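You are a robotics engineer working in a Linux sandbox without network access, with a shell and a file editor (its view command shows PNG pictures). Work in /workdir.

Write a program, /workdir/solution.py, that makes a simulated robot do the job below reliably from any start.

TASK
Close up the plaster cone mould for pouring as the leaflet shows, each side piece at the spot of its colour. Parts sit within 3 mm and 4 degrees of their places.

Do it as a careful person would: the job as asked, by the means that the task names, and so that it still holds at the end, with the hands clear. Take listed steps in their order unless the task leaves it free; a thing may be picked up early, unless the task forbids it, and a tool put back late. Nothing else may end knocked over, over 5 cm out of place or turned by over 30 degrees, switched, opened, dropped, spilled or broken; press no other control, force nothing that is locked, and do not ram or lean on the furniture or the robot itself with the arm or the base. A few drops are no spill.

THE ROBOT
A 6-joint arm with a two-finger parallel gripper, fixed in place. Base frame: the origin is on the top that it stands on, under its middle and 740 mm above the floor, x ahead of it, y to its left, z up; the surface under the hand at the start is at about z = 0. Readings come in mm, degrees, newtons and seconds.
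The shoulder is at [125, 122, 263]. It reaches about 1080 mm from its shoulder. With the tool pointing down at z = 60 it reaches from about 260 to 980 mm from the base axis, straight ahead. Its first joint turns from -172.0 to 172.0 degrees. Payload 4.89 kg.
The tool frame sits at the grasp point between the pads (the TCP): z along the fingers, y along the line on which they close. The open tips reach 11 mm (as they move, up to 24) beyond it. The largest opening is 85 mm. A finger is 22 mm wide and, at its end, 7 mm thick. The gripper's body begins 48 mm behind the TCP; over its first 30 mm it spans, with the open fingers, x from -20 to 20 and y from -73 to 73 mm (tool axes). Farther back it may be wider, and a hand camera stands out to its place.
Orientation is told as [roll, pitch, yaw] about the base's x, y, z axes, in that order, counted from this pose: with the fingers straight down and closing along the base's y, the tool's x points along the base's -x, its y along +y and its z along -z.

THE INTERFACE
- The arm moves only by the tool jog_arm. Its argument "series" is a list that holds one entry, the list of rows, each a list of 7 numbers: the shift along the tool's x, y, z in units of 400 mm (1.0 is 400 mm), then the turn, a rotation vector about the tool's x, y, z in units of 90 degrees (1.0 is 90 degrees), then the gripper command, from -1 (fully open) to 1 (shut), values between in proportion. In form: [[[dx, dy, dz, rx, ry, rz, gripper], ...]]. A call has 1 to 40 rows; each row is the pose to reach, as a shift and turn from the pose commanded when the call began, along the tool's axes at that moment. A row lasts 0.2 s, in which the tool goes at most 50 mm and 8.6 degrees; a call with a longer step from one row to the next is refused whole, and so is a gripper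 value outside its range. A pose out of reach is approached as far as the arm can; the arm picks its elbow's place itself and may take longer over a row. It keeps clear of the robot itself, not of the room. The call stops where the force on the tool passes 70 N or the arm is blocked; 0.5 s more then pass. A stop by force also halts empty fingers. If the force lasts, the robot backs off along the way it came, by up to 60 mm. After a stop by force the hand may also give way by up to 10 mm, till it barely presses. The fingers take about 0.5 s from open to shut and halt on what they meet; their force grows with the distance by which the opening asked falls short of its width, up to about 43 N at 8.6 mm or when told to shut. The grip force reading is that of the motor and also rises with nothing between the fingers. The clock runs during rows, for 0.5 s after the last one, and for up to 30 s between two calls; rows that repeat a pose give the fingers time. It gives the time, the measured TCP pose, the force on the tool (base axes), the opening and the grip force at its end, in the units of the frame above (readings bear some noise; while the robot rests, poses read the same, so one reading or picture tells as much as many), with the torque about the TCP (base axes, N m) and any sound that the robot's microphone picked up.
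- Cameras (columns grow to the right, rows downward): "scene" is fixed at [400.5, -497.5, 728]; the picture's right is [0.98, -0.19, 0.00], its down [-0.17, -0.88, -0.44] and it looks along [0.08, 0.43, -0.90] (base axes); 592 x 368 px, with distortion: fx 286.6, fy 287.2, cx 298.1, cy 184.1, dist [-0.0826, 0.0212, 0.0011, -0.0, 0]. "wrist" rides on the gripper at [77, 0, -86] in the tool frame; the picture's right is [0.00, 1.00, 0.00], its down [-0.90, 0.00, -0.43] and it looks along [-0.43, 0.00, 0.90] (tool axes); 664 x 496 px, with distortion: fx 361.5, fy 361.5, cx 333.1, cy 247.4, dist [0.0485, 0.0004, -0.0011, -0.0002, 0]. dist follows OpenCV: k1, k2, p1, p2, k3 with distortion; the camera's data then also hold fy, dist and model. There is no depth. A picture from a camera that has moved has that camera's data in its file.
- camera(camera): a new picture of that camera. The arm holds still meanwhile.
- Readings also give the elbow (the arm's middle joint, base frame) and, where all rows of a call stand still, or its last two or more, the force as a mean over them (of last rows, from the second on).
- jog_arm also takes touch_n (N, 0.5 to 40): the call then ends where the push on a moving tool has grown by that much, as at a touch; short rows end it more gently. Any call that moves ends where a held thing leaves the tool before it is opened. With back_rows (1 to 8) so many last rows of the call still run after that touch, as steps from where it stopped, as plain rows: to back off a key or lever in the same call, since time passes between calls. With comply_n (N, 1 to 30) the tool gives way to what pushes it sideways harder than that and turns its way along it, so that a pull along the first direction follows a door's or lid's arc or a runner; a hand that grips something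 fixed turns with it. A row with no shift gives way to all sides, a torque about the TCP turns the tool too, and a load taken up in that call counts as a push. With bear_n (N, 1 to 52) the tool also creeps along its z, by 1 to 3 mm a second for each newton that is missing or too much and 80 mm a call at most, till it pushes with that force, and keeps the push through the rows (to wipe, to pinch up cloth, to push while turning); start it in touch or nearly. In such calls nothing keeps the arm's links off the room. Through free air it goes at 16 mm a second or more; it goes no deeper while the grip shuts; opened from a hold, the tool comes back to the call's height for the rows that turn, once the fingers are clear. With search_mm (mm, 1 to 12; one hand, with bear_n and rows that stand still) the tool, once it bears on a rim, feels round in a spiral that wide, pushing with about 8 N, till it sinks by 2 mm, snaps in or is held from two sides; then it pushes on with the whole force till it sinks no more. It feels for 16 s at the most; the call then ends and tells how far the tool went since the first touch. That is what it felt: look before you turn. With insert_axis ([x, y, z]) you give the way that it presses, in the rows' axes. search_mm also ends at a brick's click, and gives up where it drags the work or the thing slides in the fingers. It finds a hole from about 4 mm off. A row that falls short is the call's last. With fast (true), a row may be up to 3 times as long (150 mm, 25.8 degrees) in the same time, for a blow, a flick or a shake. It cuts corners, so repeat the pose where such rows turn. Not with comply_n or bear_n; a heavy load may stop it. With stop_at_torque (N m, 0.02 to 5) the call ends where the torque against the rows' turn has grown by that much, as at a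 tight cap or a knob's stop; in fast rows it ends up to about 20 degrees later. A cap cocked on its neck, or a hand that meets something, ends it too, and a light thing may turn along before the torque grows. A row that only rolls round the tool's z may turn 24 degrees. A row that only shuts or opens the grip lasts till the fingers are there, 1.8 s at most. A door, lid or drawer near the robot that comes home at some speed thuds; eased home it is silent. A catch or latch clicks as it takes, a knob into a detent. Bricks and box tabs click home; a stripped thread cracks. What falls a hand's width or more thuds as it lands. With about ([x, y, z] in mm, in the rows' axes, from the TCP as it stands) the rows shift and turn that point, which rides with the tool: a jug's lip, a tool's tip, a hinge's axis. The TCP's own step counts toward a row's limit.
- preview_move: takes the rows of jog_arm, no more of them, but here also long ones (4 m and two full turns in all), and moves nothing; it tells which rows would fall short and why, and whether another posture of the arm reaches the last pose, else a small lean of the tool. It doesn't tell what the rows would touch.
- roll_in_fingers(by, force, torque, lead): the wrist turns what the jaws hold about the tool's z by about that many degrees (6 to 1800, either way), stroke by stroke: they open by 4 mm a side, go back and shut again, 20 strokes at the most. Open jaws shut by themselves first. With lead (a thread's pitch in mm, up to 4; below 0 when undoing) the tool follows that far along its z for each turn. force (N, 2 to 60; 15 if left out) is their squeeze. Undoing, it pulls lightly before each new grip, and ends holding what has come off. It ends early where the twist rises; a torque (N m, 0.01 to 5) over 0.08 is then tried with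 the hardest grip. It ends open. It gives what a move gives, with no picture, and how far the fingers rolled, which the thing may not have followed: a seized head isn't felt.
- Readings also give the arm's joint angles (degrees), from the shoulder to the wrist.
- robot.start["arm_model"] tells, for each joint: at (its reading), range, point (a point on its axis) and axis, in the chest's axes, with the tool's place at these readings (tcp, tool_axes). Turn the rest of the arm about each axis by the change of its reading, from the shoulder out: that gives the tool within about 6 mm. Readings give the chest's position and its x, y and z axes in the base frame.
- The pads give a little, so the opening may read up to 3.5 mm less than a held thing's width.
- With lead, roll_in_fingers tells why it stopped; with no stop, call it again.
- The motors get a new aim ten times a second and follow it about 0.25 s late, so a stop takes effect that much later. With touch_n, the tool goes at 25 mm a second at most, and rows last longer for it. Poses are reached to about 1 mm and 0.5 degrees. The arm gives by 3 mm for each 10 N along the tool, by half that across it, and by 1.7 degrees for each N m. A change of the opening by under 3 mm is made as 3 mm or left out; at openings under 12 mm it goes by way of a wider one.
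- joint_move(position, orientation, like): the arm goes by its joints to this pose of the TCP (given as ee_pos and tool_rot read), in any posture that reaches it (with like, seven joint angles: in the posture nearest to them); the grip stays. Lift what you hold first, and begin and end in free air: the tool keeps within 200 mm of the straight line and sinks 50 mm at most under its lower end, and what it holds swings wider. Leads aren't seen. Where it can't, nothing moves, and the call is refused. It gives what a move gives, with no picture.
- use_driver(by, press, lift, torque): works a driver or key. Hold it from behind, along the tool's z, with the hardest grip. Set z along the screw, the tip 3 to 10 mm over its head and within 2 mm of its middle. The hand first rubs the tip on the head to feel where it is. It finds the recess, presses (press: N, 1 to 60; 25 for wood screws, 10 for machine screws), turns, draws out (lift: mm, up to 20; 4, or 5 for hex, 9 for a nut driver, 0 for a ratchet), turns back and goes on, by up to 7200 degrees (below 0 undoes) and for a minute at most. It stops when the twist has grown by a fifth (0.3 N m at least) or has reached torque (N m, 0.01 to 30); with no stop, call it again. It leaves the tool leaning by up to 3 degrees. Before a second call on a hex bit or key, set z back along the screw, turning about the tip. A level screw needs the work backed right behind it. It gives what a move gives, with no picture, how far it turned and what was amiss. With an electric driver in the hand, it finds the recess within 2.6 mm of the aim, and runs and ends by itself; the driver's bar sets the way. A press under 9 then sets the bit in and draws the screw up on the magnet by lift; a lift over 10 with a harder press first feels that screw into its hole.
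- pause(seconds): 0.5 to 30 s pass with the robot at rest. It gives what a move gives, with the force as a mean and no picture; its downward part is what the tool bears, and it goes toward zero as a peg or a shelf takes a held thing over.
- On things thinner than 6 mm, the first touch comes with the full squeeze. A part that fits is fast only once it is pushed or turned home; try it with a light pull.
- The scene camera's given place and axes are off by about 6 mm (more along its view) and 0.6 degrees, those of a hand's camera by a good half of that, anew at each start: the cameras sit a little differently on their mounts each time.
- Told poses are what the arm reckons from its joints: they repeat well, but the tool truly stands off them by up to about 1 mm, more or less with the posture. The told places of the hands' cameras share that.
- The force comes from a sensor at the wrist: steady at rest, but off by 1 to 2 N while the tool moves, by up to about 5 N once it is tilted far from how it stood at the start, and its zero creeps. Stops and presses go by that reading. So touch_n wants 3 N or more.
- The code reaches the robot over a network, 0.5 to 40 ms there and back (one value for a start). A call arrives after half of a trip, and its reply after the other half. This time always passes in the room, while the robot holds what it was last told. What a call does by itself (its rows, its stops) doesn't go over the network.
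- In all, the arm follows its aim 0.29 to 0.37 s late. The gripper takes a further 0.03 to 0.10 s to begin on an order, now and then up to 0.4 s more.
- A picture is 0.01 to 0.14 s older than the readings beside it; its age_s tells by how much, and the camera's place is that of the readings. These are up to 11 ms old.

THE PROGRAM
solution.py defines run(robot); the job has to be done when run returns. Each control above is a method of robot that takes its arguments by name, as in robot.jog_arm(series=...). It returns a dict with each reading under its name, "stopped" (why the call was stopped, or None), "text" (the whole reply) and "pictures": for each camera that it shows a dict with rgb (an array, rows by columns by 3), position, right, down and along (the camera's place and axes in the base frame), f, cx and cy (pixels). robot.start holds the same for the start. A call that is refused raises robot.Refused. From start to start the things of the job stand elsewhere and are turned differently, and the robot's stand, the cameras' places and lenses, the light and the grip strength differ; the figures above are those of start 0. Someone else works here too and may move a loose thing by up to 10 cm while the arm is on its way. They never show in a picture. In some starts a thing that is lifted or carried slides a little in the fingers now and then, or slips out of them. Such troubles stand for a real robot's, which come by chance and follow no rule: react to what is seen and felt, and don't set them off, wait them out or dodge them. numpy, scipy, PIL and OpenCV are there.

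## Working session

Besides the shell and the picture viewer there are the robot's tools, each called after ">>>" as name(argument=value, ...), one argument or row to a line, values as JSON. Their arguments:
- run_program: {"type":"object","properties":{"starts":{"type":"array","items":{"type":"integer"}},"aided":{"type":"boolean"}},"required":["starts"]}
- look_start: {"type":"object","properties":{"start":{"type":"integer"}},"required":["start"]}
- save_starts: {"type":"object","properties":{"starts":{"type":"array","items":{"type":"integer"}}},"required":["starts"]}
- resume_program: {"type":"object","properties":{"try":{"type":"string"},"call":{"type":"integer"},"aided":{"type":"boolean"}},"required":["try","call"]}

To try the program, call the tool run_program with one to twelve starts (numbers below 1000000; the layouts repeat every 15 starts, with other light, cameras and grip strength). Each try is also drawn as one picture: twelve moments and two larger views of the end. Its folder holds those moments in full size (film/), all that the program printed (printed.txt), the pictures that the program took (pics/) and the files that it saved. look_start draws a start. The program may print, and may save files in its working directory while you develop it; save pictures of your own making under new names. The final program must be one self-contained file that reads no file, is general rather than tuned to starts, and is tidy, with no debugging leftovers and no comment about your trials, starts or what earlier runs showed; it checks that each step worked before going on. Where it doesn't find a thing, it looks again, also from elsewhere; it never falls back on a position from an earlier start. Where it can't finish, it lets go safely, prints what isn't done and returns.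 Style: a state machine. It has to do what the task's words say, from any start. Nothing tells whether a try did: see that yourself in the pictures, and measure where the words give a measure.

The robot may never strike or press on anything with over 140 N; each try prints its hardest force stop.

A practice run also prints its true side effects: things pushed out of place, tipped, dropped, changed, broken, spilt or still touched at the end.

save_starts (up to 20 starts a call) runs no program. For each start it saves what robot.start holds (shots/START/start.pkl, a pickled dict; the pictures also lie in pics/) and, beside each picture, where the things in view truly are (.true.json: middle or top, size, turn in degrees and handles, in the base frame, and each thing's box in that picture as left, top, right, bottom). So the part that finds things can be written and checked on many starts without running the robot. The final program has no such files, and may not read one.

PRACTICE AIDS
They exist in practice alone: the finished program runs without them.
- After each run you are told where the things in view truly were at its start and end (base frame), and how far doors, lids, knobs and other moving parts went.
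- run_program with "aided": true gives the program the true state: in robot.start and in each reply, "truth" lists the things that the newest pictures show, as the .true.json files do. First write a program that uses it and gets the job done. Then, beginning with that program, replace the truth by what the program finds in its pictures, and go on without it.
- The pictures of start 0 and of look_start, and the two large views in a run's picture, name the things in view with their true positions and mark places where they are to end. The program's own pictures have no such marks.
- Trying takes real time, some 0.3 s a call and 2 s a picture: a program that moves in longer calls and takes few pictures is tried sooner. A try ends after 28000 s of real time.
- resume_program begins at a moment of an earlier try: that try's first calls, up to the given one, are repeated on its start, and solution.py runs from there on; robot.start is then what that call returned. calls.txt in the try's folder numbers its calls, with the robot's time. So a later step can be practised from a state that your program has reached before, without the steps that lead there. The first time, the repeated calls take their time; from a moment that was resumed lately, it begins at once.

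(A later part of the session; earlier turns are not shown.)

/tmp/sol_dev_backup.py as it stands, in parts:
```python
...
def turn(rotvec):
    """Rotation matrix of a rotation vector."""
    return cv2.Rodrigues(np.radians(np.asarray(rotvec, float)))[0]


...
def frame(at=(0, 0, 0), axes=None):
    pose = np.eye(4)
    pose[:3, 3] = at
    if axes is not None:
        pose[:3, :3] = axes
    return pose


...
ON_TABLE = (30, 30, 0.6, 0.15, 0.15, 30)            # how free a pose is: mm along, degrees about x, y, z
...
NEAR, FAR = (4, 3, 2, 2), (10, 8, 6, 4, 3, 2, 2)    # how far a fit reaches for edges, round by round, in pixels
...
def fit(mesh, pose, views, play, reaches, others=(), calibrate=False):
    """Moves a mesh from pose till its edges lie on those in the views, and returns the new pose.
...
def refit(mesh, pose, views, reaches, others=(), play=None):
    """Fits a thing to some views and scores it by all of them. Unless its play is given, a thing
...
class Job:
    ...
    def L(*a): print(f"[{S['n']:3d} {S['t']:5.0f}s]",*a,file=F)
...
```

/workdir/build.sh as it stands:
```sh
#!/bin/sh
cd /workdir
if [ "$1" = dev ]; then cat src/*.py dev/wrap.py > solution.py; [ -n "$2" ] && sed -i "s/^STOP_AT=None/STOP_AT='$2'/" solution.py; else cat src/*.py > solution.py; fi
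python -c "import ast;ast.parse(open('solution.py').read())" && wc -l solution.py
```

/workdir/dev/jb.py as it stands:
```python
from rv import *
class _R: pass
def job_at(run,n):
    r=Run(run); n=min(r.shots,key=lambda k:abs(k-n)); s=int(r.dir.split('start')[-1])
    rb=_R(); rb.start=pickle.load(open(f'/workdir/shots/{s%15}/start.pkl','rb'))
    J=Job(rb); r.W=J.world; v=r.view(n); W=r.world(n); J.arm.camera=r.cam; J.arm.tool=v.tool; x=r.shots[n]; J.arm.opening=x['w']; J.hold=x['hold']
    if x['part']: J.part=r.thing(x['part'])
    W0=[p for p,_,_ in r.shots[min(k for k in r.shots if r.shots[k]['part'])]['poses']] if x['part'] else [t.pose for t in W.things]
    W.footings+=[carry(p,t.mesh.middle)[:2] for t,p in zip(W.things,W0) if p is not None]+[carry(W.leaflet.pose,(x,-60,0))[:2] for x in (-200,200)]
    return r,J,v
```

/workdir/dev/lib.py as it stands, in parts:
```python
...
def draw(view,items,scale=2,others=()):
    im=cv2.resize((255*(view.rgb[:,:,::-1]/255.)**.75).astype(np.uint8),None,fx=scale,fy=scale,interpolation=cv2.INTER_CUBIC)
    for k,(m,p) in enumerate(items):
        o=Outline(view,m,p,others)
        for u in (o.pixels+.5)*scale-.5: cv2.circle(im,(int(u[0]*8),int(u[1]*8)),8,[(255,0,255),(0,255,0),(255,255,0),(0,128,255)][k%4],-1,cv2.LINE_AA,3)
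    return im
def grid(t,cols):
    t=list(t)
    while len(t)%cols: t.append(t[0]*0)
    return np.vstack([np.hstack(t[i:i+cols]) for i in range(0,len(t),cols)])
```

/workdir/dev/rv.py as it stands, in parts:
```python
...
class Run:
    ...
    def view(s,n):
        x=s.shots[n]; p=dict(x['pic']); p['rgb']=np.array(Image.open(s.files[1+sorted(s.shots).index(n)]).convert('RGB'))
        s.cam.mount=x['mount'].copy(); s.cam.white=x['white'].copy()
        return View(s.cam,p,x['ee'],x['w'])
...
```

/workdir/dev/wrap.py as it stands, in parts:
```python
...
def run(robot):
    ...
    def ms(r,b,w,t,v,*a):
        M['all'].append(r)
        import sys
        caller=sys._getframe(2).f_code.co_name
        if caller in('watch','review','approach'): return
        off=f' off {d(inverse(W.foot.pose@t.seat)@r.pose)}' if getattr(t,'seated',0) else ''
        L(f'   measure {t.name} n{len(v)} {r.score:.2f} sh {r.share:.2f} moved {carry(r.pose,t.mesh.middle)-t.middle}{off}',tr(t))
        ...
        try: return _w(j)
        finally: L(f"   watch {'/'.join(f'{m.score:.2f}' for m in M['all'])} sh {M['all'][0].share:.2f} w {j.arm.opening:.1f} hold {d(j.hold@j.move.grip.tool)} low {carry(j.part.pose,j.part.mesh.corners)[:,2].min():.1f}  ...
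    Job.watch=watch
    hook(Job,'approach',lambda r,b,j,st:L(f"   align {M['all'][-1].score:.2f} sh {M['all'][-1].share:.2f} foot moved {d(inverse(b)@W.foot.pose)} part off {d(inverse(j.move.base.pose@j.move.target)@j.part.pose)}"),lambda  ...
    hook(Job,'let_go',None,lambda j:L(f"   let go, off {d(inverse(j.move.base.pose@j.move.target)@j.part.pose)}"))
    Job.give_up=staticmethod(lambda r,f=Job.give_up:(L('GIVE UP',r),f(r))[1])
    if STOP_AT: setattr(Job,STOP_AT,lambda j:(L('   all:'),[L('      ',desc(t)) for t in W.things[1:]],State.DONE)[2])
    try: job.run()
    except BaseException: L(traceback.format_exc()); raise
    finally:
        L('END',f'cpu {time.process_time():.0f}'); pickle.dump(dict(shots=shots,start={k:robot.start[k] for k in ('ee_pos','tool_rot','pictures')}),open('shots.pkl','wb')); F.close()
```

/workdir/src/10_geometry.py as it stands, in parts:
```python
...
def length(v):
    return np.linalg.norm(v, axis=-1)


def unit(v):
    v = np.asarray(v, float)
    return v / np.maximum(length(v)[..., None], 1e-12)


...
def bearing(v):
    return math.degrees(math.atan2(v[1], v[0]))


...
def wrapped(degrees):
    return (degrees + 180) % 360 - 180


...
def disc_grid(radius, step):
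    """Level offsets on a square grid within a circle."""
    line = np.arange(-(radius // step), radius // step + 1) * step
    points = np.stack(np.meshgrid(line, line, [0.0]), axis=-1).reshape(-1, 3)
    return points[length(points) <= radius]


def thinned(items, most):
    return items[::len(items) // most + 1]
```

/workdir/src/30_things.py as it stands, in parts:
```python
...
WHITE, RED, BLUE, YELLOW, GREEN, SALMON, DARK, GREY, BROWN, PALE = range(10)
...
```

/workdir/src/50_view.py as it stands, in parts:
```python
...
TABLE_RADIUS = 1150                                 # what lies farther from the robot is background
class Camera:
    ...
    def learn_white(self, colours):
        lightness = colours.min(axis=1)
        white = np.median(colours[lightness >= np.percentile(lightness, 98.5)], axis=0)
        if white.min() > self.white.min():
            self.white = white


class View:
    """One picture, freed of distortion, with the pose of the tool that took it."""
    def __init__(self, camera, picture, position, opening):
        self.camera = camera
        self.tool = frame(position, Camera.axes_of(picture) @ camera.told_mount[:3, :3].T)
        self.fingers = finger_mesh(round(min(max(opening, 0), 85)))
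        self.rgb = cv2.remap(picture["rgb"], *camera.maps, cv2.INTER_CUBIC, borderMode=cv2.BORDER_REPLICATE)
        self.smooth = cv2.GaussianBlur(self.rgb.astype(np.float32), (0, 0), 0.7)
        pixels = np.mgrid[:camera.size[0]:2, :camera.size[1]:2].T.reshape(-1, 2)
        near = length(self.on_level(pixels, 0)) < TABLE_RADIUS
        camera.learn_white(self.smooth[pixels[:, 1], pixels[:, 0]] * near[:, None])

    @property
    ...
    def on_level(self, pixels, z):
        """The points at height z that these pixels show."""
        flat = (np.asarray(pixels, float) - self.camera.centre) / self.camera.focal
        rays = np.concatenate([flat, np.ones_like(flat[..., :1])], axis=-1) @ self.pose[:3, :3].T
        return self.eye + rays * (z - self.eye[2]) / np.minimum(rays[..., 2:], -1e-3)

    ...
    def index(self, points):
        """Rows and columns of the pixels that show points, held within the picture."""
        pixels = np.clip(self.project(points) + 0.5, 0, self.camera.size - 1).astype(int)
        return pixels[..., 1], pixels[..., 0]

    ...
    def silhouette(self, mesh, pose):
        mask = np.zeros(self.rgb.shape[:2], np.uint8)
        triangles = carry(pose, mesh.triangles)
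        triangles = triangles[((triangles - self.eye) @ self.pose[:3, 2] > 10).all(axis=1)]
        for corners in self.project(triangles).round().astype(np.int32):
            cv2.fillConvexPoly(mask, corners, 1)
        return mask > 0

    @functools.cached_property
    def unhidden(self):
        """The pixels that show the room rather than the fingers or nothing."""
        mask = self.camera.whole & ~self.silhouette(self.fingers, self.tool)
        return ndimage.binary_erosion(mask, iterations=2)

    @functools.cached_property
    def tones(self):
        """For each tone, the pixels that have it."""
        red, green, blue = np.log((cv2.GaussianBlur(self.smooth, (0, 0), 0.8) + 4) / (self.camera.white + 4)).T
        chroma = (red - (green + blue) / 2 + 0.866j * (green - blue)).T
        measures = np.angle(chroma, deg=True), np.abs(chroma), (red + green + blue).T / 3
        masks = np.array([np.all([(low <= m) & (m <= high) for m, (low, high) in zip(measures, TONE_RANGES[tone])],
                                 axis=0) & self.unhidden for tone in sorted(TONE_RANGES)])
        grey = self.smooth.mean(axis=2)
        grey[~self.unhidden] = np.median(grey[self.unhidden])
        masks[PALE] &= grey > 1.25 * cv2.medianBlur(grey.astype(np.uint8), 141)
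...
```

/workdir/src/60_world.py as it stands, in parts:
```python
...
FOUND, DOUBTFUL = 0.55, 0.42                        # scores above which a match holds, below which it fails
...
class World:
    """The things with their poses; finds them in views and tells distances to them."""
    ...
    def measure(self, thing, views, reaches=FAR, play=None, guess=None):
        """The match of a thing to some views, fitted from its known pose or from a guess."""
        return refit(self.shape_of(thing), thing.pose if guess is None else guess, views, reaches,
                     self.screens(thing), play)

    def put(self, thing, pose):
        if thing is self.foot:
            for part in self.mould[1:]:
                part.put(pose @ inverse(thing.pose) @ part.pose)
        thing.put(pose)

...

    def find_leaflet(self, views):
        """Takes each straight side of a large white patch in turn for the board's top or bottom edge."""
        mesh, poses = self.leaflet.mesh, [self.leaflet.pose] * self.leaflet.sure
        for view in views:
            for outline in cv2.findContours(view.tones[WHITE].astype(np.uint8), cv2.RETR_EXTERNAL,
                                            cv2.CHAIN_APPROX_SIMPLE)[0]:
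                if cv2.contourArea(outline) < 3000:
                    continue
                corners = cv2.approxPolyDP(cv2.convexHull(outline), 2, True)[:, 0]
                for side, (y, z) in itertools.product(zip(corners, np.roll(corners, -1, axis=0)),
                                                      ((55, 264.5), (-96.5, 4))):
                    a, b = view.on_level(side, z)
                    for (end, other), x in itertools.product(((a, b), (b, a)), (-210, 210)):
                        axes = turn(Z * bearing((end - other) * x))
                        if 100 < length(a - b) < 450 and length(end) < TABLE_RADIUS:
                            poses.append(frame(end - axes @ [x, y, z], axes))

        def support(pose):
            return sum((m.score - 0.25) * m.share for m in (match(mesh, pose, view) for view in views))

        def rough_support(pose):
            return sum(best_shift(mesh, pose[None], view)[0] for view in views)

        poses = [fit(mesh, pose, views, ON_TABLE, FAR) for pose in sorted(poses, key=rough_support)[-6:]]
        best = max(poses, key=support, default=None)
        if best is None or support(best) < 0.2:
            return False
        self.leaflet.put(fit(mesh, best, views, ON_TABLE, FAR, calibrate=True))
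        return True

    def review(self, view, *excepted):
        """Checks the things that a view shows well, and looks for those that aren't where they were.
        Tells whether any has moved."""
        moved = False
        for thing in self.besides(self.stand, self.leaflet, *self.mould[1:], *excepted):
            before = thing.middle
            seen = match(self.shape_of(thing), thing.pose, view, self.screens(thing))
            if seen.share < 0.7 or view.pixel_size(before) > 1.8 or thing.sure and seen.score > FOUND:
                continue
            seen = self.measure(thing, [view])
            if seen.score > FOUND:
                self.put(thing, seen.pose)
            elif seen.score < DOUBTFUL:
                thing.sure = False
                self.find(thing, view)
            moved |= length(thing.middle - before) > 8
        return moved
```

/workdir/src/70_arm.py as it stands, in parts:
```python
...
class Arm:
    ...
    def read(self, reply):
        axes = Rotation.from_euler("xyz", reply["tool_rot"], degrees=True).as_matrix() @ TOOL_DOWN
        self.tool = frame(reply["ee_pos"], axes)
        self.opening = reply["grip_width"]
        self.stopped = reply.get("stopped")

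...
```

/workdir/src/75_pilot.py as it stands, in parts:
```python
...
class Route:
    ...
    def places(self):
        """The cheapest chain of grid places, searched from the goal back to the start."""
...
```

```bash
cd /workdir/dev; cat > t28.py <<'E'
from jb import *
ims=[]
for run,true in (('023_start126',frame((412,327,0),turn(Z*46))),('023_start127',frame((496,2,0),turn(Z*-1.3)))):
    r=Run(run); ns=sorted(r.shots); views=[r.view(n) for n in ns[:4]]; mesh=r.W.leaflet.mesh
    for v in views:
        im=draw(v,[(mesh,true)],1)
        for outline in cv2.findContours(v.tones[WHITE].astype(np.uint8), cv2.RETR_EXTERNAL,cv2.CHAIN_APPROX_SIMPLE)[0]:
            if cv2.contourArea(outline) > 3000: cv2.polylines(im,[cv2.approxPolyDP(cv2.convexHull(outline), 2, True)],True,(0,255,0))
        ims.append(im)
cv2.imwrite('img/z.png',cv2.resize(grid(ims,4),None,fx=.75,fy=.75,interpolation=cv2.INTER_AREA))
E
python t28.py
```

```text
(no output)
```

View /workdir/dev/img/z.png

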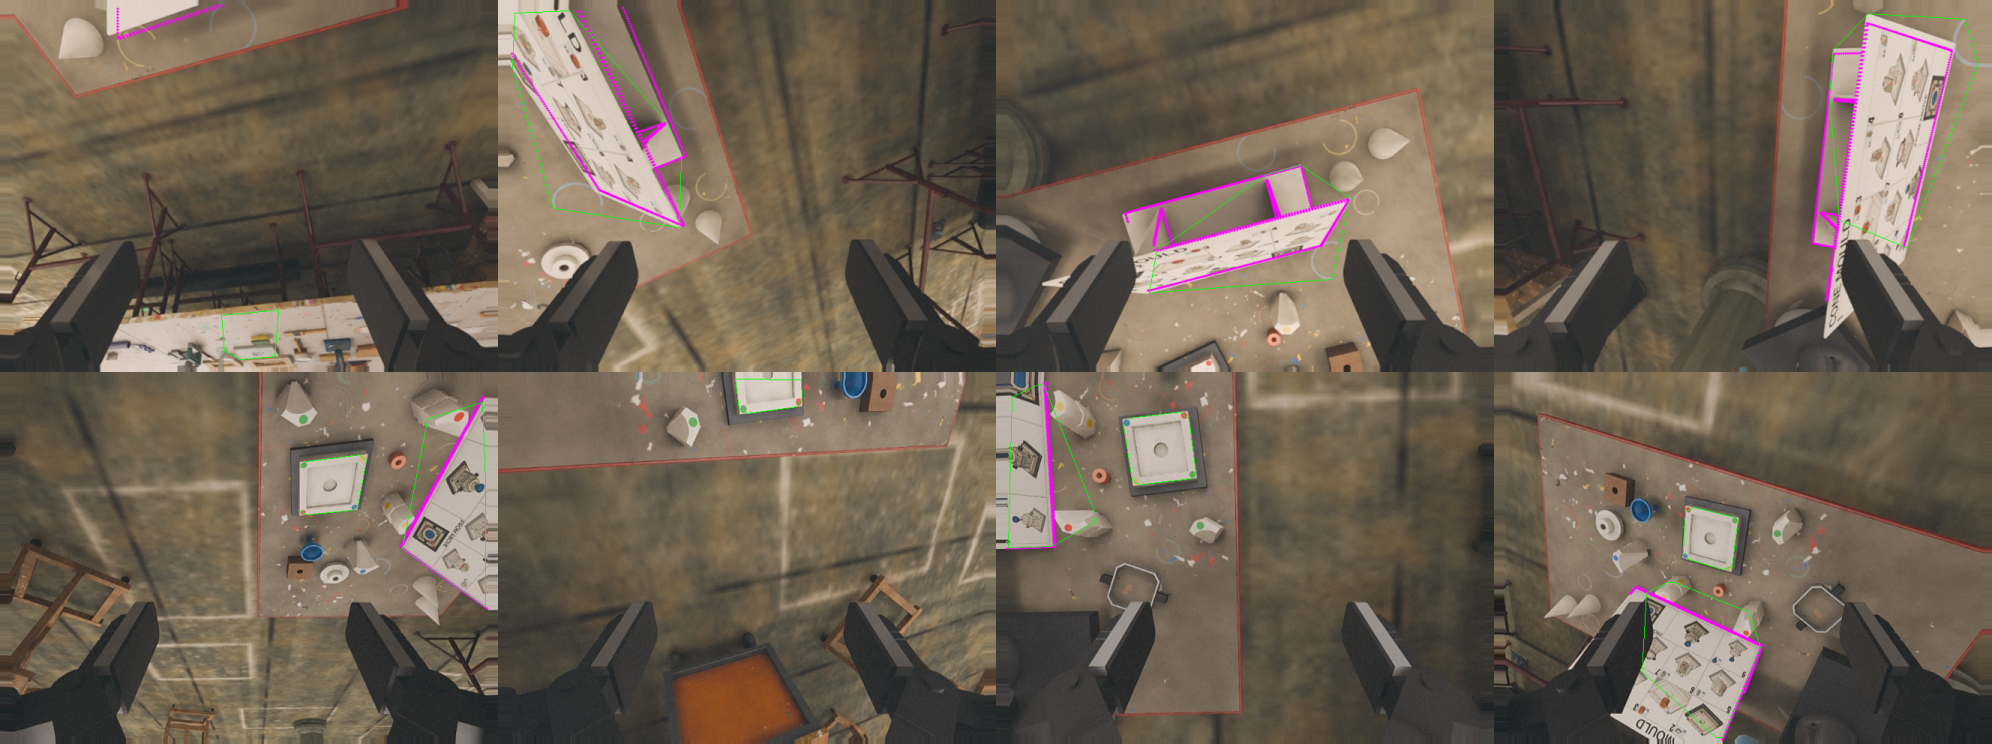

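```bash
cd /workdir && python - <<'E'
def sub(f,a,b):
    s=open(f).read(); assert s.count(a)==1,(f,a,s.count(a))
    open(f,'w').write(s.replace(a,b))
s=open('src/60_world.py').read()
a=s.index('    def find_leaflet('); b=s.index('    def review(')
s=s[:a]+'''    def find_leaflet(self, views):
        """Lays the leaflet's board over the white in the views, from coarse to fine, and fits its edges."""
        board = np.array([(x, -96.5 + 150.5 * t, 4 + 261 * t)
                          for x in np.linspace(-200, 200, 9) for t in np.linspace(0.04, 0.96, 6)])
        front, mesh, camera = unit([0, -261, 150.5]), self.leaflet.mesh, views[0].camera

        def best_place(yaw, places):
            axes, cover = turn(Z * yaw), 0
            points = places[:, None] + board @ axes.T
            for view in views:
                towards = view.eye - points
                areas = np.maximum(towards @ axes @ front, 0) / length(towards) ** 3
                cover = cover + (view.paper[view.index(points)] * areas).sum(axis=1)
            return cover.max(), yaw, places[cover.argmax()]

        trials = [best_place(yaw, disc_grid(900, 35)) for yaw in range(0, 360, 8)]
        for most, spin, step in ((6, 3, 12), (3, 1, 4)):
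            trials = [max((best_place(yaw + k * spin, place + disc_grid(4 * step, step)) for k in range(-2, 3)), key=first)
                      for _, yaw, place in sorted(trials, key=first)[-most:]]
        _, yaw, place = max(trials, key=first)
        mount = camera.mount
        pose = fit(mesh, frame(place, turn(Z * yaw)), views, ON_TABLE, (20, 16, 12, *FAR), calibrate=True)
        seen = refit(mesh, pose, views, NEAR)
        if seen.score < DOUBTFUL or seen.share < 0.3:
            camera.mount = mount
            return False
        self.leaflet.put(seen.pose)
        return True

'''+s[b:]
open('src/60_world.py','w').write(s)
sub('src/10_geometry.py','''def thinned(''','''def first(items):
    return items[0]


def thinned(''')
sub('src/50_view.py','''    @functools.cached_property
    def signs(self):''','''    @functools.cached_property
    def paper(self):
        """1 within white patches, -1 beside them, 0 where the table can't be seen."""
        white = cv2.morphologyEx(self.tones[WHITE].astype(np.uint8), cv2.MORPH_CLOSE, np.ones((7, 7)))
        near = length(self.on_level(np.indices(self.camera.size).T, 130)) < TABLE_RADIUS
        return np.where(self.unhidden & near, 2.0 * ndimage.binary_fill_holes(white) - 1, 0)

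    @functools.cached_property
    def signs(self):''')
sub('src/50_view.py','''        pixels = np.mgrid[:camera.size[0]:2, :camera.size[1]:2].T.reshape(-1, 2)
        near = length(self.on_level(pixels, 0)) < TABLE_RADIUS
        camera.learn_white(self.smooth[pixels[:, 1], pixels[:, 0]] * near[:, None])
''','''        self.near = length(self.on_level(np.indices(camera.size).T, 100)) < TABLE_RADIUS
        camera.learn_white((self.smooth * self.near[..., None])[::2, ::2].reshape(-1, 3))
''')
sub('src/50_view.py','''        near = length(self.on_level(np.indices(self.camera.size).T, 130)) < TABLE_RADIUS
        return np.where(self.unhidden & near,''','''        return np.where(self.unhidden & self.near,''')
E
grep -n "first" src/*.py | grep -v "key=first" | grep -E "first( |,).*=|first =" ; cd dev; cat > t29.py <<'E'
from jb import *
for d in (sorted(glob.glob('/workdir/runs/02[123]_*'))+sorted(glob.glob('/workdir/runs/018_*')))[int(sys.argv[1])::2]:
    r=Run(d); ns=sorted(r.shots); T=[y for n in ns for y in r.shots[n]['truth'] or [] if y['name']=='leaflet'][0]
    o=[]
    for k in (4,5):
        r.cam.white=np.zeros(3); r.cam.mount=r.cam.told_mount.copy()
        t0=time.time(); V=[View(r.cam,dict(r.shots[n]['pic'],rgb=np.array(Image.open(r.files[1+i]).convert('RGB'))),r.shots[n]['ee'],85) for i,n in enumerate(ns[:k])]; t1=time.time()
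        W=World(); t2=time.time(); ok=W.find_leaflet(V); L=W.leaflet
        o+=[f'{(L.middle-T["centre"])[:2]} {wrapped(bearing(L.pose[:3,0])-T["yaw"]):.1f} sc {W.measure(L,V,NEAR).score:.2f}' if ok else 'FAIL']
    print(d[-12:],*o,f'{(t1-t0)/5:.3f} {time.time()-t2:.1f}s')
E
(python t29.py 0 > /tmp/a0 &  python t29.py 1 > /tmp/a1; wait); cat /tmp/a0 /tmp/a1
```

```text
src/20_mesh.py:12:        first = len(self.vertices)
src/30_things.py:32:    first, last = (math.radians(a - 90 * q) for a in SECTORS[q:q + 2])
src/70_arm.py:100:        first, last = self.posture_of(start), self.posture_of(goal)
src/75_pilot.py:193:        first, last = (self.arm.posture_of(pose @ inverse(hold)) for pose in (self.start, goal))
src/78_scout.py:67:            first = cells[np.where(left, remoteness, math.inf).argmin()]
021_start120 [1.  0.2] -0.0 sc 0.74 [0.7 0.4] -0.3 sc 0.72 0.044 2.4s
021_start124 [-0.9 -0.7] -0.0 sc 1.00 [ 1.  -0.1] -0.5 sc 0.96 0.036 2.2s
021_start126 [1.3 0.3] 0.8 sc 0.70 [1.  0.4] 0.4 sc 0.75 0.037 2.3s
021_start128 [ 1.8 -0.1] 0.9 sc 0.73 [1.2 0.5] 0.5 sc 0.72 0.037 2.4s
/021_start13 [-1.6 -0.7] -0.1 sc 0.86 [ 0.3 -0.7] -0.2 sc 0.93 0.038 2.2s
021_start131 [1.4 0.3] -0.2 sc 0.96 [ 0.5 -0.2] -0.0 sc 0.99 0.039 2.2s
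022_start128 [1.3 1. ] 0.4 sc 0.77 [0.8 0.7] 0.4 sc 0.76 0.038 2.4s
022_start131 [0.6 0.8] -0.1 sc 0.86 [-0.  -0.5] 0.2 sc 0.89 0.040 2.4s
023_start122 [-3.5 -0.3] 0.2 sc 0.86 [0.  0.3] -0.3 sc 0.85 0.040 2.4s
023_start125 [ 4.4 -2.5] -0.2 sc 0.87 [ 1.  -1.3] 0.1 sc 0.91 0.037 2.3s
023_start127 [0.8 0.5] -0.4 sc 0.77 [-0.2  1.6] -0.5 sc 0.80 0.041 2.3s
s/018_start1 [-0.7 -0.4] 0.7 sc 0.99 [1.4 1.3] 0.1 sc 0.94 0.040 2.3s
/018_start13 [-0.7 -0.2] -0.1 sc 0.92 FAIL 0.045 2.4s
021_start122 [-2.1  0.6] -0.1 sc 0.75 [-0.4  0.3] -0.5 sc 0.79 0.043 2.2s
021_start125 [ 2.  -3.4] -0.1 sc 0.81 [ 0.4 -0.4] 0.2 sc 0.91 0.039 2.2s
021_start127 [0.4 1.7] -0.4 sc 0.77 [-0.3  0.8] -0.4 sc 0.86 0.039 2.1s
021_start129 [1.5 1.2] 0.1 sc 0.68 [1.2 1. ] 0.1 sc 0.68 0.035 2.3s
021_start130 [-0.7 -0.3] -0.2 sc 0.90 [-0.2  0.2] -0.4 sc 0.92 0.040 2.3s
s/021_start3 [0.6 1. ] -0.1 sc 0.85 [0.4 0.1] -0.0 sc 0.84 0.037 2.2s
/022_start13 [ 0.8 -0.5] -0.2 sc 0.84 [ 0.6 -1.2] -0.1 sc 0.89 0.041 2.4s
s/022_start3 [ 1.3 -1. ] 0.4 sc 0.96 [0.5 0.3] 0.1 sc 0.91 0.040 2.3s
023_start124 [ 0.4 -1.1] -0.1 sc 0.92 [ 0.8 -0.2] -0.3 sc 0.90 0.038 2.4sTraceback (most recent call last):
  File "/workdir/dev/t29.py", line 3, in <module>
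    r=Run(d); ns=sorted(r.shots); T=[y for n in ns for y in r.shots[n]['truth'] or [] if y['name']=='leaflet'][0]
                                    ~~~~~~~~~~~~~~~~~~~~~~~~~~~~~~~~~~~~~~~~~~~~~~~~~~~~~~~~~~~~~~~~~~~~~~~~~~^^^
IndexError: list index out of range
```

```bash
cd /workdir && python - <<'E'
def sub(f,a,b):
    s=open(f).read(); assert s.count(a)==1,(f,a,s.count(a))
    open(f,'w').write(s.replace(a,b))
sub('src/10_geometry.py','''def first(items):
    return items[0]


''','')
sub('src/60_world.py','yaw, places[cover.argmax()]','yaw, tuple(places[cover.argmax()])')
sub('src/60_world.py','''for k in range(-2, 3)), key=first)
                      for _, yaw, place in sorted(trials, key=first)[-most:]]
        _, yaw, place = max(trials, key=first)''','''for k in range(-2, 3))
                      for _, yaw, place in sorted(trials)[-most:]]
        _, yaw, place = max(trials)''')
sub('src/60_world.py','max((best_place(yaw + k','max(best_place(yaw + k')
E
cd dev; cat > t30.py <<'E'
from jb import *
for d,k in (('023_start126',4),('018_start13',5),('018_start3',4),('018_start12',4),('023_start128',4)):
    r=Run(d); ns=sorted(r.shots)
    r.cam.white=np.zeros(3); r.cam.mount=r.cam.told_mount.copy()
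    V=[View(r.cam,dict(r.shots[n]['pic'],rgb=np.array(Image.open(r.files[1+i]).convert('RGB'))),r.shots[n]['ee'],85) for i,n in enumerate(ns[:k])]
    W=World(); ok=W.find_leaflet(V); L=W.leaflet; print(d,ok and (L.middle,bearing(L.pose[:3,0])),ns[:k],[y['centre'] for n in ns[:k] for y in r.shots[n]['truth'] or [] if y['name']=='leaflet'])
E
python t30.py; cd ..; ./build.sh dev
```

```text
023_start126 (array([412.4, 328.3, 132.8]), 46.262770751268675) [3, 5, 7, 9] []
018_start13 False [3, 5, 7, 9, 12] []
018_start3 (array([-19.4, 434.9, 132.5]), 95.94539928106578) [3, 5, 7, 9] []
018_start12 (array([456.8, -13.5, 132.7]), 1.2951403233352978) [3, 5, 7, 9] []
023_start128 (array([468.4, -32.9, 132.3]), -5.594386599873292) [3, 5, 7, 9] []
1967 solution.py
```

>>> run_program(
  starts=[126,129,130,134,135,136],
  aided=true,
)

```text
start 126: the program crashed; ended at 46 s after 17 calls; force stops 0; side effects: none; picture: runs/026_start126/film.png
truly, at the start (base frame, mm): mould foot middle [555.0, -29.0, 18.0], turned 57.0 degrees; mould tip insert middle [641.0, 171.0, 12.0], turned -93.0 degrees; red spotted mould piece middle [343.0, -91.0, 48.0], turned 130.0 degrees; blue spotted mould piece middle [734.0, 96.0, 48.0], turned 2.0 degrees; yellow spotted mould piece middle [616.0, 247.0, 48.0], turned 77.0 degrees; green spotted mould piece middle [465.0, -192.0, 48.0], turned 22.0 degrees; mould hoop middle [297.0, -267.0, 9.0], turned 29.0 degrees; mould cover middle [803.0, 412.0, 18.0], turned 97.0 degrees; pouring funnel middle [906.0, 196.0, 31.0], turned 19.0 degrees; leaflet middle [412.0, 327.0, 133.0], turned 46.0 degrees
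truly, at the end (base frame, mm): mould foot middle [555.0, -29.0, 18.0], turned 57.0 degrees; mould tip insert middle [641.0, 171.0, 12.0], turned -93.0 degrees; red spotted mould piece middle [343.0, -91.0, 48.0], turned 130.0 degrees; blue spotted mould piece middle [734.0, 96.0, 48.0], turned 2.0 degrees; yellow spotted mould piece middle [616.0, 247.0, 48.0], turned 77.0 degrees; green spotted mould piece middle [465.0, -192.0, 48.0], turned 22.0 degrees; mould hoop middle [297.0, -267.0, 9.0], turned 29.0 degrees; mould cover middle [803.0, 412.0, 18.0], turned 97.0 degrees; pouring funnel middle [906.0, 196.0, 31.0], turned 19.0 degrees; leaflet middle [412.0, 327.0, 133.0], turned 46.0 degrees; drilled block middle [817.0, 201.0, 16.0], turned 45.0 degrees
Traceback (most recent call last):
  File "solution.py", line 1964, in run
    try: job.run()
         ~~~~~~~^^
  File "solution.py", line 1574, in run
    state = getattr(self, state.name.lower())()
  File "solution.py", line 1928, in g
    try: r=f(*a,**k)
           ~^^^^^^^^
  File "solution.py", line 1610, in survey
    self.scout.sweep([], focus)
    ~~~~~~~~~~~~~~~~^^^^^^^^^^^
  File "solution.py", line 1502, in sweep
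    self.search_in(view, wanted, effort)
    ~~~~~~~~~~~~~~^^^^^^^^^^^^^^^^^^^^^^
  File "solution.py", line 1477, in search_in
    world.find(thing, view)
    ~~~~~~~~~~^^^^^^^^^^^^^
  File "solution.py", line 964, in find
    best = self.search(thing, view, effort, hints)
  File "solution.py", line 1928, in g
    try: r=f(*a,**k)
           ~^^^^^^^^
  File "solution.py", line 955, in search
    return self.best_turn(thing, best, [view]) if best.score > DOUBTFUL else best
           ~~~~~~~~~~~~~~^^^^^^^^^^^^^^^^^^^^^
  File "solution.py", line 959, in best_turn
    rivals = [self.measure(thing, views, NEAR, None, seen.pose @ frame(axes=turn(Z * yaw))) for yaw in thing.lookalikes]
              ~~~~~~~~~~~~^^^^^^^^^^^^^^^^^^^^^^^^^^^^^^^^^^^^^^^^^^^^^^^^^^^^^^^^^^^^^^^^^
  File "solution.py", line 1932, in g
    if after: after(r,b,*a,**k)
              ~~~~~^^^^^^^^^^^^
  File "solution.py", line 1951, in ms
    L(f'   measure {t.name} n{len(v)} {r.score:.2f} sh {r.share:.2f} moved {carry(r.pose,t.mesh.middle)-t.middle}{off}',tr(t))
                                                                                                        ^^^^^^^^
  File "solution.py", line 453, in middle
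    return carry(self.pose, self.mesh.middle)
  File "solution.py", line 57, in carry
    return np.asarray(points, float) @ pose[:3, :3].T + pose[:3, 3]
                                       ~~~~^^^^^^^^
TypeError: 'NoneType' object is not subscriptable

start 129: the program crashed; ended at 84 s after 37 calls; force stops 0; side effects: none; picture: runs/026_start129/film.png
truly, at the start (base frame, mm): mould foot middle [524.0, -239.0, 18.0], turned -100.0 degrees; mould tip insert middle [461.0, -456.0, 12.0], turned -119.0 degrees; red spotted mould piece middle [307.0, -326.0, 48.0], turned -108.0 degrees; blue spotted mould piece middle [573.0, -389.0, 48.0], turned -77.0 degrees; yellow spotted mould piece middle [676.0, -322.0, 48.0], turned 160.0 degrees; green spotted mould piece middle [386.0, -436.0, 48.0], turned 160.0 degrees; mould hoop middle [141.0, -330.0, 9.0], turned 64.0 degrees; mould cover middle [900.0, -158.0, 18.0], turned -83.0 degrees; pouring funnel middle [606.0, -483.0, 31.0], turned 124.0 degrees; leaflet middle [450.0, 4.0, 133.0], turned 0.0 degrees; plaster cone cast middle [870.0, 40.0, 49.0], turned 0.0 degrees
truly, at the end (base frame, mm): mould foot middle [524.0, -239.0, 18.0], turned -100.0 degrees; mould tip insert middle [461.0, -456.0, 12.0], turned -119.0 degrees; red spotted mould piece middle [307.0, -326.0, 48.0], turned -108.0 degrees; blue spotted mould piece middle [573.0, -389.0, 48.0], turned -77.0 degrees; yellow spotted mould piece middle [676.0, -322.0, 48.0], turned 160.0 degrees; green spotted mould piece middle [386.0, -436.0, 48.0], turned 160.0 degrees; mould hoop middle [141.0, -330.0, 9.0], turned 64.0 degrees; mould cover middle [900.0, -158.0, 18.0], turned -83.0 degrees; pouring funnel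 middle [606.0, -483.0, 31.0], turned 124.0 degrees; leaflet middle [450.0, 4.0, 133.0], turned 0.0 degrees
Traceback (most recent call last):
  File "solution.py", line 1964, in run
    try: job.run()
         ~~~~~~~^^
  File "solution.py", line 1574, in run
    state = getattr(self, state.name.lower())()
  File "solution.py", line 1928, in g
    try: r=f(*a,**k)
           ~^^^^^^^^
  File "solution.py", line 1610, in survey
    self.scout.sweep([], focus)
    ~~~~~~~~~~~~~~~~^^^^^^^^^^^
  File "solution.py", line 1502, in sweep
    self.search_in(view, wanted, effort)
    ~~~~~~~~~~~~~~^^^^^^^^^^^^^^^^^^^^^^
  File "solution.py", line 1477, in search_in
    world.find(thing, view)
    ~~~~~~~~~~^^^^^^^^^^^^^
  File "solution.py", line 964, in find
    best = self.search(thing, view, effort, hints)
  File "solution.py", line 1928, in g
    try: r=f(*a,**k)
           ~^^^^^^^^
  File "solution.py", line 955, in search
    return self.best_turn(thing, best, [view]) if best.score > DOUBTFUL else best
           ~~~~~~~~~~~~~~^^^^^^^^^^^^^^^^^^^^^
  File "solution.py", line 959, in best_turn
    rivals = [self.measure(thing, views, NEAR, None, seen.pose @ frame(axes=turn(Z * yaw))) for yaw in thing.lookalikes]
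              ~~~~~~~~~~~~^^^^^^^^^^^^^^^^^^^^^^^^^^^^^^^^^^^^^^^^^^^^^^^^^^^^^^^^^^^^^^^^^
  File "solution.py", line 1932, in g
    if after: after(r,b,*a,**k)
              ~~~~~^^^^^^^^^^^^
  File "solution.py", line 1951, in ms
    L(f'   measure {t.name} n{len(v)} {r.score:.2f} sh {r.share:.2f} moved {carry(r.pose,t.mesh.middle)-t.middle}{off}',tr(t))
                                                                                                        ^^^^^^^^
  File "solution.py", line 453, in middle
    return carry(self.pose, self.mesh.middle)
  File "solution.py", line 57, in carry
    return np.asarray(points, float) @ pose[:3, :3].T + pose[:3, 3]
                                       ~~~~^^^^^^^^
TypeError: 'NoneType' object is not subscriptable

start 130: the program crashed; ended at 43 s after 17 calls; force stops 0; side effects: none; picture: runs/026_start130/film.png
truly, at the start (base frame, mm): mould foot middle [510.0, -300.0, 18.0], turned 74.0 degrees; mould tip insert middle [551.0, -492.0, 12.0], turned -29.0 degrees; red spotted mould piece middle [343.0, -276.0, 48.0], turned 37.0 degrees; blue spotted mould piece middle [659.0, -460.0, 48.0], turned -124.0 degrees; yellow spotted mould piece middle [669.0, -221.0, 48.0], turned -121.0 degrees; green spotted mould piece middle [465.0, -451.0, 48.0], turned -11.0 degrees; mould hoop middle [101.0, -331.0, 9.0], turned -62.0 degrees; mould cover middle [889.0, -231.0, 18.0], turned 66.0 degrees; pouring funnel middle [856.0, -406.0, 31.0], turned 82.0 degrees; leaflet middle [463.0, -54.0, 133.0], turned 5.0 degrees
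truly, at the end (base frame, mm): mould foot middle [510.0, -300.0, 18.0], turned 74.0 degrees; mould tip insert middle [551.0, -492.0, 12.0], turned -29.0 degrees; red spotted mould piece middle [343.0, -276.0, 48.0], turned 37.0 degrees; blue spotted mould piece middle [659.0, -460.0, 48.0], turned -124.0 degrees; yellow spotted mould piece middle [669.0, -221.0, 48.0], turned -121.0 degrees; green spotted mould piece middle [465.0, -451.0, 48.0], turned -11.0 degrees; mould hoop middle [101.0, -331.0, 9.0], turned -62.0 degrees; mould cover middle [889.0, -231.0, 18.0], turned 66.0 degrees; pouring funnel middle [856.0, -406.0, 31.0], turned 82.0 degrees; leaflet middle [463.0, -54.0, 133.0], turned 5.0 degrees
Traceback (most recent call last):
  File "solution.py", line 1964, in run
    try: job.run()
         ~~~~~~~^^
  File "solution.py", line 1574, in run
    state = getattr(self, state.name.lower())()
  File "solution.py", line 1928, in g
    try: r=f(*a,**k)
           ~^^^^^^^^
  File "solution.py", line 1610, in survey
    self.scout.sweep([], focus)
    ~~~~~~~~~~~~~~~~^^^^^^^^^^^
  File "solution.py", line 1502, in sweep
    self.search_in(view, wanted, effort)
    ~~~~~~~~~~~~~~^^^^^^^^^^^^^^^^^^^^^^
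  File "solution.py", line 1477, in search_in
    world.find(thing, view)
    ~~~~~~~~~~^^^^^^^^^^^^^
  File "solution.py", line 964, in find
    best = self.search(thing, view, effort, hints)
  File "solution.py", line 1928, in g
    try: r=f(*a,**k)
           ~^^^^^^^^
  File "solution.py", line 955, in search
    return self.best_turn(thing, best, [view]) if best.score > DOUBTFUL else best
           ~~~~~~~~~~~~~~^^^^^^^^^^^^^^^^^^^^^
  File "solution.py", line 959, in best_turn
    rivals = [self.measure(thing, views, NEAR, None, seen.pose @ frame(axes=turn(Z * yaw))) for yaw in thing.lookalikes]
              ~~~~~~~~~~~~^^^^^^^^^^^^^^^^^^^^^^^^^^^^^^^^^^^^^^^^^^^^^^^^^^^^^^^^^^^^^^^^^
  File "solution.py", line 1932, in g
    if after: after(r,b,*a,**k)
              ~~~~~^^^^^^^^^^^^
  File "solution.py", line 1951, in ms
    L(f'   measure {t.name} n{len(v)} {r.score:.2f} sh {r.share:.2f} moved {carry(r.pose,t.mesh.middle)-t.middle}{off}',tr(t))
                                                                                                        ^^^^^^^^
  File "solution.py", line 453, in middle
    return carry(self.pose, self.mesh.middle)
  File "solution.py", line 57, in carry
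    return np.asarray(points, float) @ pose[:3, :3].T + pose[:3, 3]
                                       ~~~~^^^^^^^^
TypeError: 'NoneType' object is not subscriptable

start 134: the program crashed; ended at 42 s after 17 calls; force stops 0; side effects: none; picture: runs/026_start134/film.png
truly, at the start (base frame, mm): mould foot middle [476.0, -355.0, 18.0], turned 94.0 degrees; mould tip insert middle [241.0, -408.0, 12.0], turned -4.0 degrees; red spotted mould piece middle [274.0, -262.0, 48.0], turned -129.0 degrees; blue spotted mould piece middle [627.0, -353.0, 48.0], turned -137.0 degrees; yellow spotted mould piece middle [650.0, -205.0, 48.0], turned -54.0 degrees; green spotted mould piece middle [313.0, -418.0, 48.0], turned 63.0 degrees; mould hoop middle [102.0, -355.0, 9.0], turned -145.0 degrees; mould cover middle [889.0, -336.0, 18.0], turned -42.0 degrees; pouring funnel middle [741.0, -263.0, 31.0], turned -134.0 degrees; leaflet middle [454.0, -32.0, 133.0], turned 7.0 degrees; plaster cone cast middle [870.0, -10.0, 49.0], turned 0.0 degrees; drilled block middle [770.0, -435.0, 16.0], turned 0.0 degrees
truly, at the end (base frame, mm): mould foot middle [476.0, -355.0, 18.0], turned 94.0 degrees; mould tip insert middle [241.0, -408.0, 12.0], turned -4.0 degrees; red spotted mould piece middle [274.0, -262.0, 48.0], turned -129.0 degrees; blue spotted mould piece middle [627.0, -353.0, 48.0], turned -137.0 degrees; yellow spotted mould piece middle [650.0, -205.0, 48.0], turned -54.0 degrees; green spotted mould piece middle [313.0, -418.0, 48.0], turned 63.0 degrees; mould hoop middle [102.0, -355.0, 9.0], turned -145.0 degrees; mould cover middle [889.0, -336.0, 18.0], turned -42.0 degrees; pouring funnel middle [741.0, -263.0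, 31.0], turned -134.0 degrees; drilled block middle [770.0, -435.0, 16.0], turned 0.0 degrees; leaflet middle [454.0, -32.0, 133.0], turned 7.0 degrees
Traceback (most recent call last):
  File "solution.py", line 1964, in run
    try: job.run()
         ~~~~~~~^^
  File "solution.py", line 1574, in run
    state = getattr(self, state.name.lower())()
  File "solution.py", line 1928, in g
    try: r=f(*a,**k)
           ~^^^^^^^^
  File "solution.py", line 1610, in survey
    self.scout.sweep([], focus)
    ~~~~~~~~~~~~~~~~^^^^^^^^^^^
  File "solution.py", line 1502, in sweep
    self.search_in(view, wanted, effort)
    ~~~~~~~~~~~~~~^^^^^^^^^^^^^^^^^^^^^^
  File "solution.py", line 1477, in search_in
    world.find(thing, view)
    ~~~~~~~~~~^^^^^^^^^^^^^
  File "solution.py", line 964, in find
    best = self.search(thing, view, effort, hints)
  File "solution.py", line 1928, in g
    try: r=f(*a,**k)
           ~^^^^^^^^
  File "solution.py", line 955, in search
    return self.best_turn(thing, best, [view]) if best.score > DOUBTFUL else best
           ~~~~~~~~~~~~~~^^^^^^^^^^^^^^^^^^^^^
  File "solution.py", line 959, in best_turn
    rivals = [self.measure(thing, views, NEAR, None, seen.pose @ frame(axes=turn(Z * yaw))) for yaw in thing.lookalikes]
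              ~~~~~~~~~~~~^^^^^^^^^^^^^^^^^^^^^^^^^^^^^^^^^^^^^^^^^^^^^^^^^^^^^^^^^^^^^^^^^
  File "solution.py", line 1932, in g
    if after: after(r,b,*a,**k)
              ~~~~~^^^^^^^^^^^^
  File "solution.py", line 1951, in ms
    L(f'   measure {t.name} n{len(v)} {r.score:.2f} sh {r.share:.2f} moved {carry(r.pose,t.mesh.middle)-t.middle}{off}',tr(t))
                                                                                                        ^^^^^^^^
  File "solution.py", line 453, in middle
    return carry(self.pose, self.mesh.middle)
  File "solution.py", line 57, in carry
    return np.asarray(points, float) @ pose[:3, :3].T + pose[:3, 3]
                                       ~~~~^^^^^^^^
TypeError: 'NoneType' object is not subscriptable

start 135: the simulator could not run this start; take another

start 136: the program crashed; ended at 46 s after 17 calls; force stops 0; side effects: none; picture: runs/026_start136/film.png
truly, at the start (base frame, mm): mould foot middle [532.0, 31.0, 18.0], turned -60.0 degrees; mould tip insert middle [759.0, 230.0, 12.0], turned 133.0 degrees; red spotted mould piece middle [355.0, -22.0, 48.0], turned 95.0 degrees; blue spotted mould piece middle [715.0, 102.0, 48.0], turned 80.0 degrees; yellow spotted mould piece middle [572.0, 258.0, 48.0], turned 122.0 degrees; green spotted mould piece middle [523.0, -179.0, 48.0], turned 72.0 degrees; mould hoop middle [301.0, -191.0, 9.0], turned 4.0 degrees; mould cover middle [714.0, 331.0, 18.0], turned 6.0 degrees; pouring funnel middle [844.0, 194.0, 31.0], turned 180.0 degrees; leaflet middle [385.0, 317.0, 133.0], turned 38.0 degrees; plaster cone cast middle [587.0, 573.0, 49.0], turned 45.0 degrees
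truly, at the end (base frame, mm): mould foot middle [532.0, 31.0, 18.0], turned -60.0 degrees; mould tip insert middle [759.0, 230.0, 12.0], turned 133.0 degrees; red spotted mould piece middle [355.0, -22.0, 48.0], turned 95.0 degrees; blue spotted mould piece middle [715.0, 102.0, 48.0], turned 80.0 degrees; yellow spotted mould piece middle [572.0, 258.0, 48.0], turned 122.0 degrees; green spotted mould piece middle [523.0, -179.0, 48.0], turned 72.0 degrees; mould hoop middle [301.0, -191.0, 9.0], turned 4.0 degrees; mould cover middle [714.0, 331.0, 18.0], turned 6.0 degrees; pouring funnel middle [844.0, 194.0, 31.0], turned 180.0 degrees; leaflet middle [385.0, 317.0, 133.0], turned 38.0 degrees; drilled block middle [805.0, 155.0, 16.0], turned 64.0 degrees
Traceback (most recent call last):
  File "solution.py", line 1964, in run
    try: job.run()
         ~~~~~~~^^
  File "solution.py", line 1574, in run
    state = getattr(self, state.name.lower())()
  File "solution.py", line 1928, in g
    try: r=f(*a,**k)
           ~^^^^^^^^
  File "solution.py", line 1610, in survey
    self.scout.sweep([], focus)
    ~~~~~~~~~~~~~~~~^^^^^^^^^^^
  File "solution.py", line 1502, in sweep
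    self.search_in(view, wanted, effort)
    ~~~~~~~~~~~~~~^^^^^^^^^^^^^^^^^^^^^^
  File "solution.py", line 1477, in search_in
    world.find(thing, view)
    ~~~~~~~~~~^^^^^^^^^^^^^
  File "solution.py", line 964, in find
    best = self.search(thing, view, effort, hints)
  File "solution.py", line 1928, in g
    try: r=f(*a,**k)
           ~^^^^^^^^
  File "solution.py", line 955, in search
    return self.best_turn(thing, best, [view]) if best.score > DOUBTFUL else best
           ~~~~~~~~~~~~~~^^^^^^^^^^^^^^^^^^^^^
  File "solution.py", line 959, in best_turn
    rivals = [self.measure(thing, views, NEAR, None, seen.pose @ frame(axes=turn(Z * yaw))) for yaw in thing.lookalikes]
              ~~~~~~~~~~~~^^^^^^^^^^^^^^^^^^^^^^^^^^^^^^^^^^^^^^^^^^^^^^^^^^^^^^^^^^^^^^^^^
  File "solution.py", line 1932, in g
    if after: after(r,b,*a,**k)
              ~~~~~^^^^^^^^^^^^
  File "solution.py", line 1951, in ms
    L(f'   measure {t.name} n{len(v)} {r.score:.2f} sh {r.share:.2f} moved {carry(r.pose,t.mesh.middle)-t.middle}{off}',tr(t))
                                                                                                        ^^^^^^^^
  File "solution.py", line 453, in middle
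    return carry(self.pose, self.mesh.middle)
  File "solution.py", line 57, in carry
    return np.asarray(points, float) @ pose[:3, :3].T + pose[:3, 3]
                                       ~~~~^^^^^^^^
TypeError: 'NoneType' object is not subscriptable
```

```bash
cd /workdir && python - <<'E'
def sub(f,a,b):
    s=open(f).read(); assert s.count(a)==1,(f,a,s.count(a))
    open(f,'w').write(s.replace(a,b))
sub('dev/wrap.py',"""            if after: after(r,b,*a,**k)
""","""            try:
                if after: after(r,b,*a,**k)
            except Exception as e: L('   (log error)',name,repr(e))
""")
sub('dev/wrap.py',"if caller in('watch','review','approach'): return","if caller in('watch','review','approach','best_turn','<listcomp>') or t.pose is None: return")
sub('dev/wrap.py',"    except BaseException: L(traceback.format_exc()); raise\n","    except Exception as e: L(traceback.format_exc()); print('CRASH',repr(e))\n")
E
./build.sh dev
```

```text
1969 solution.py
```

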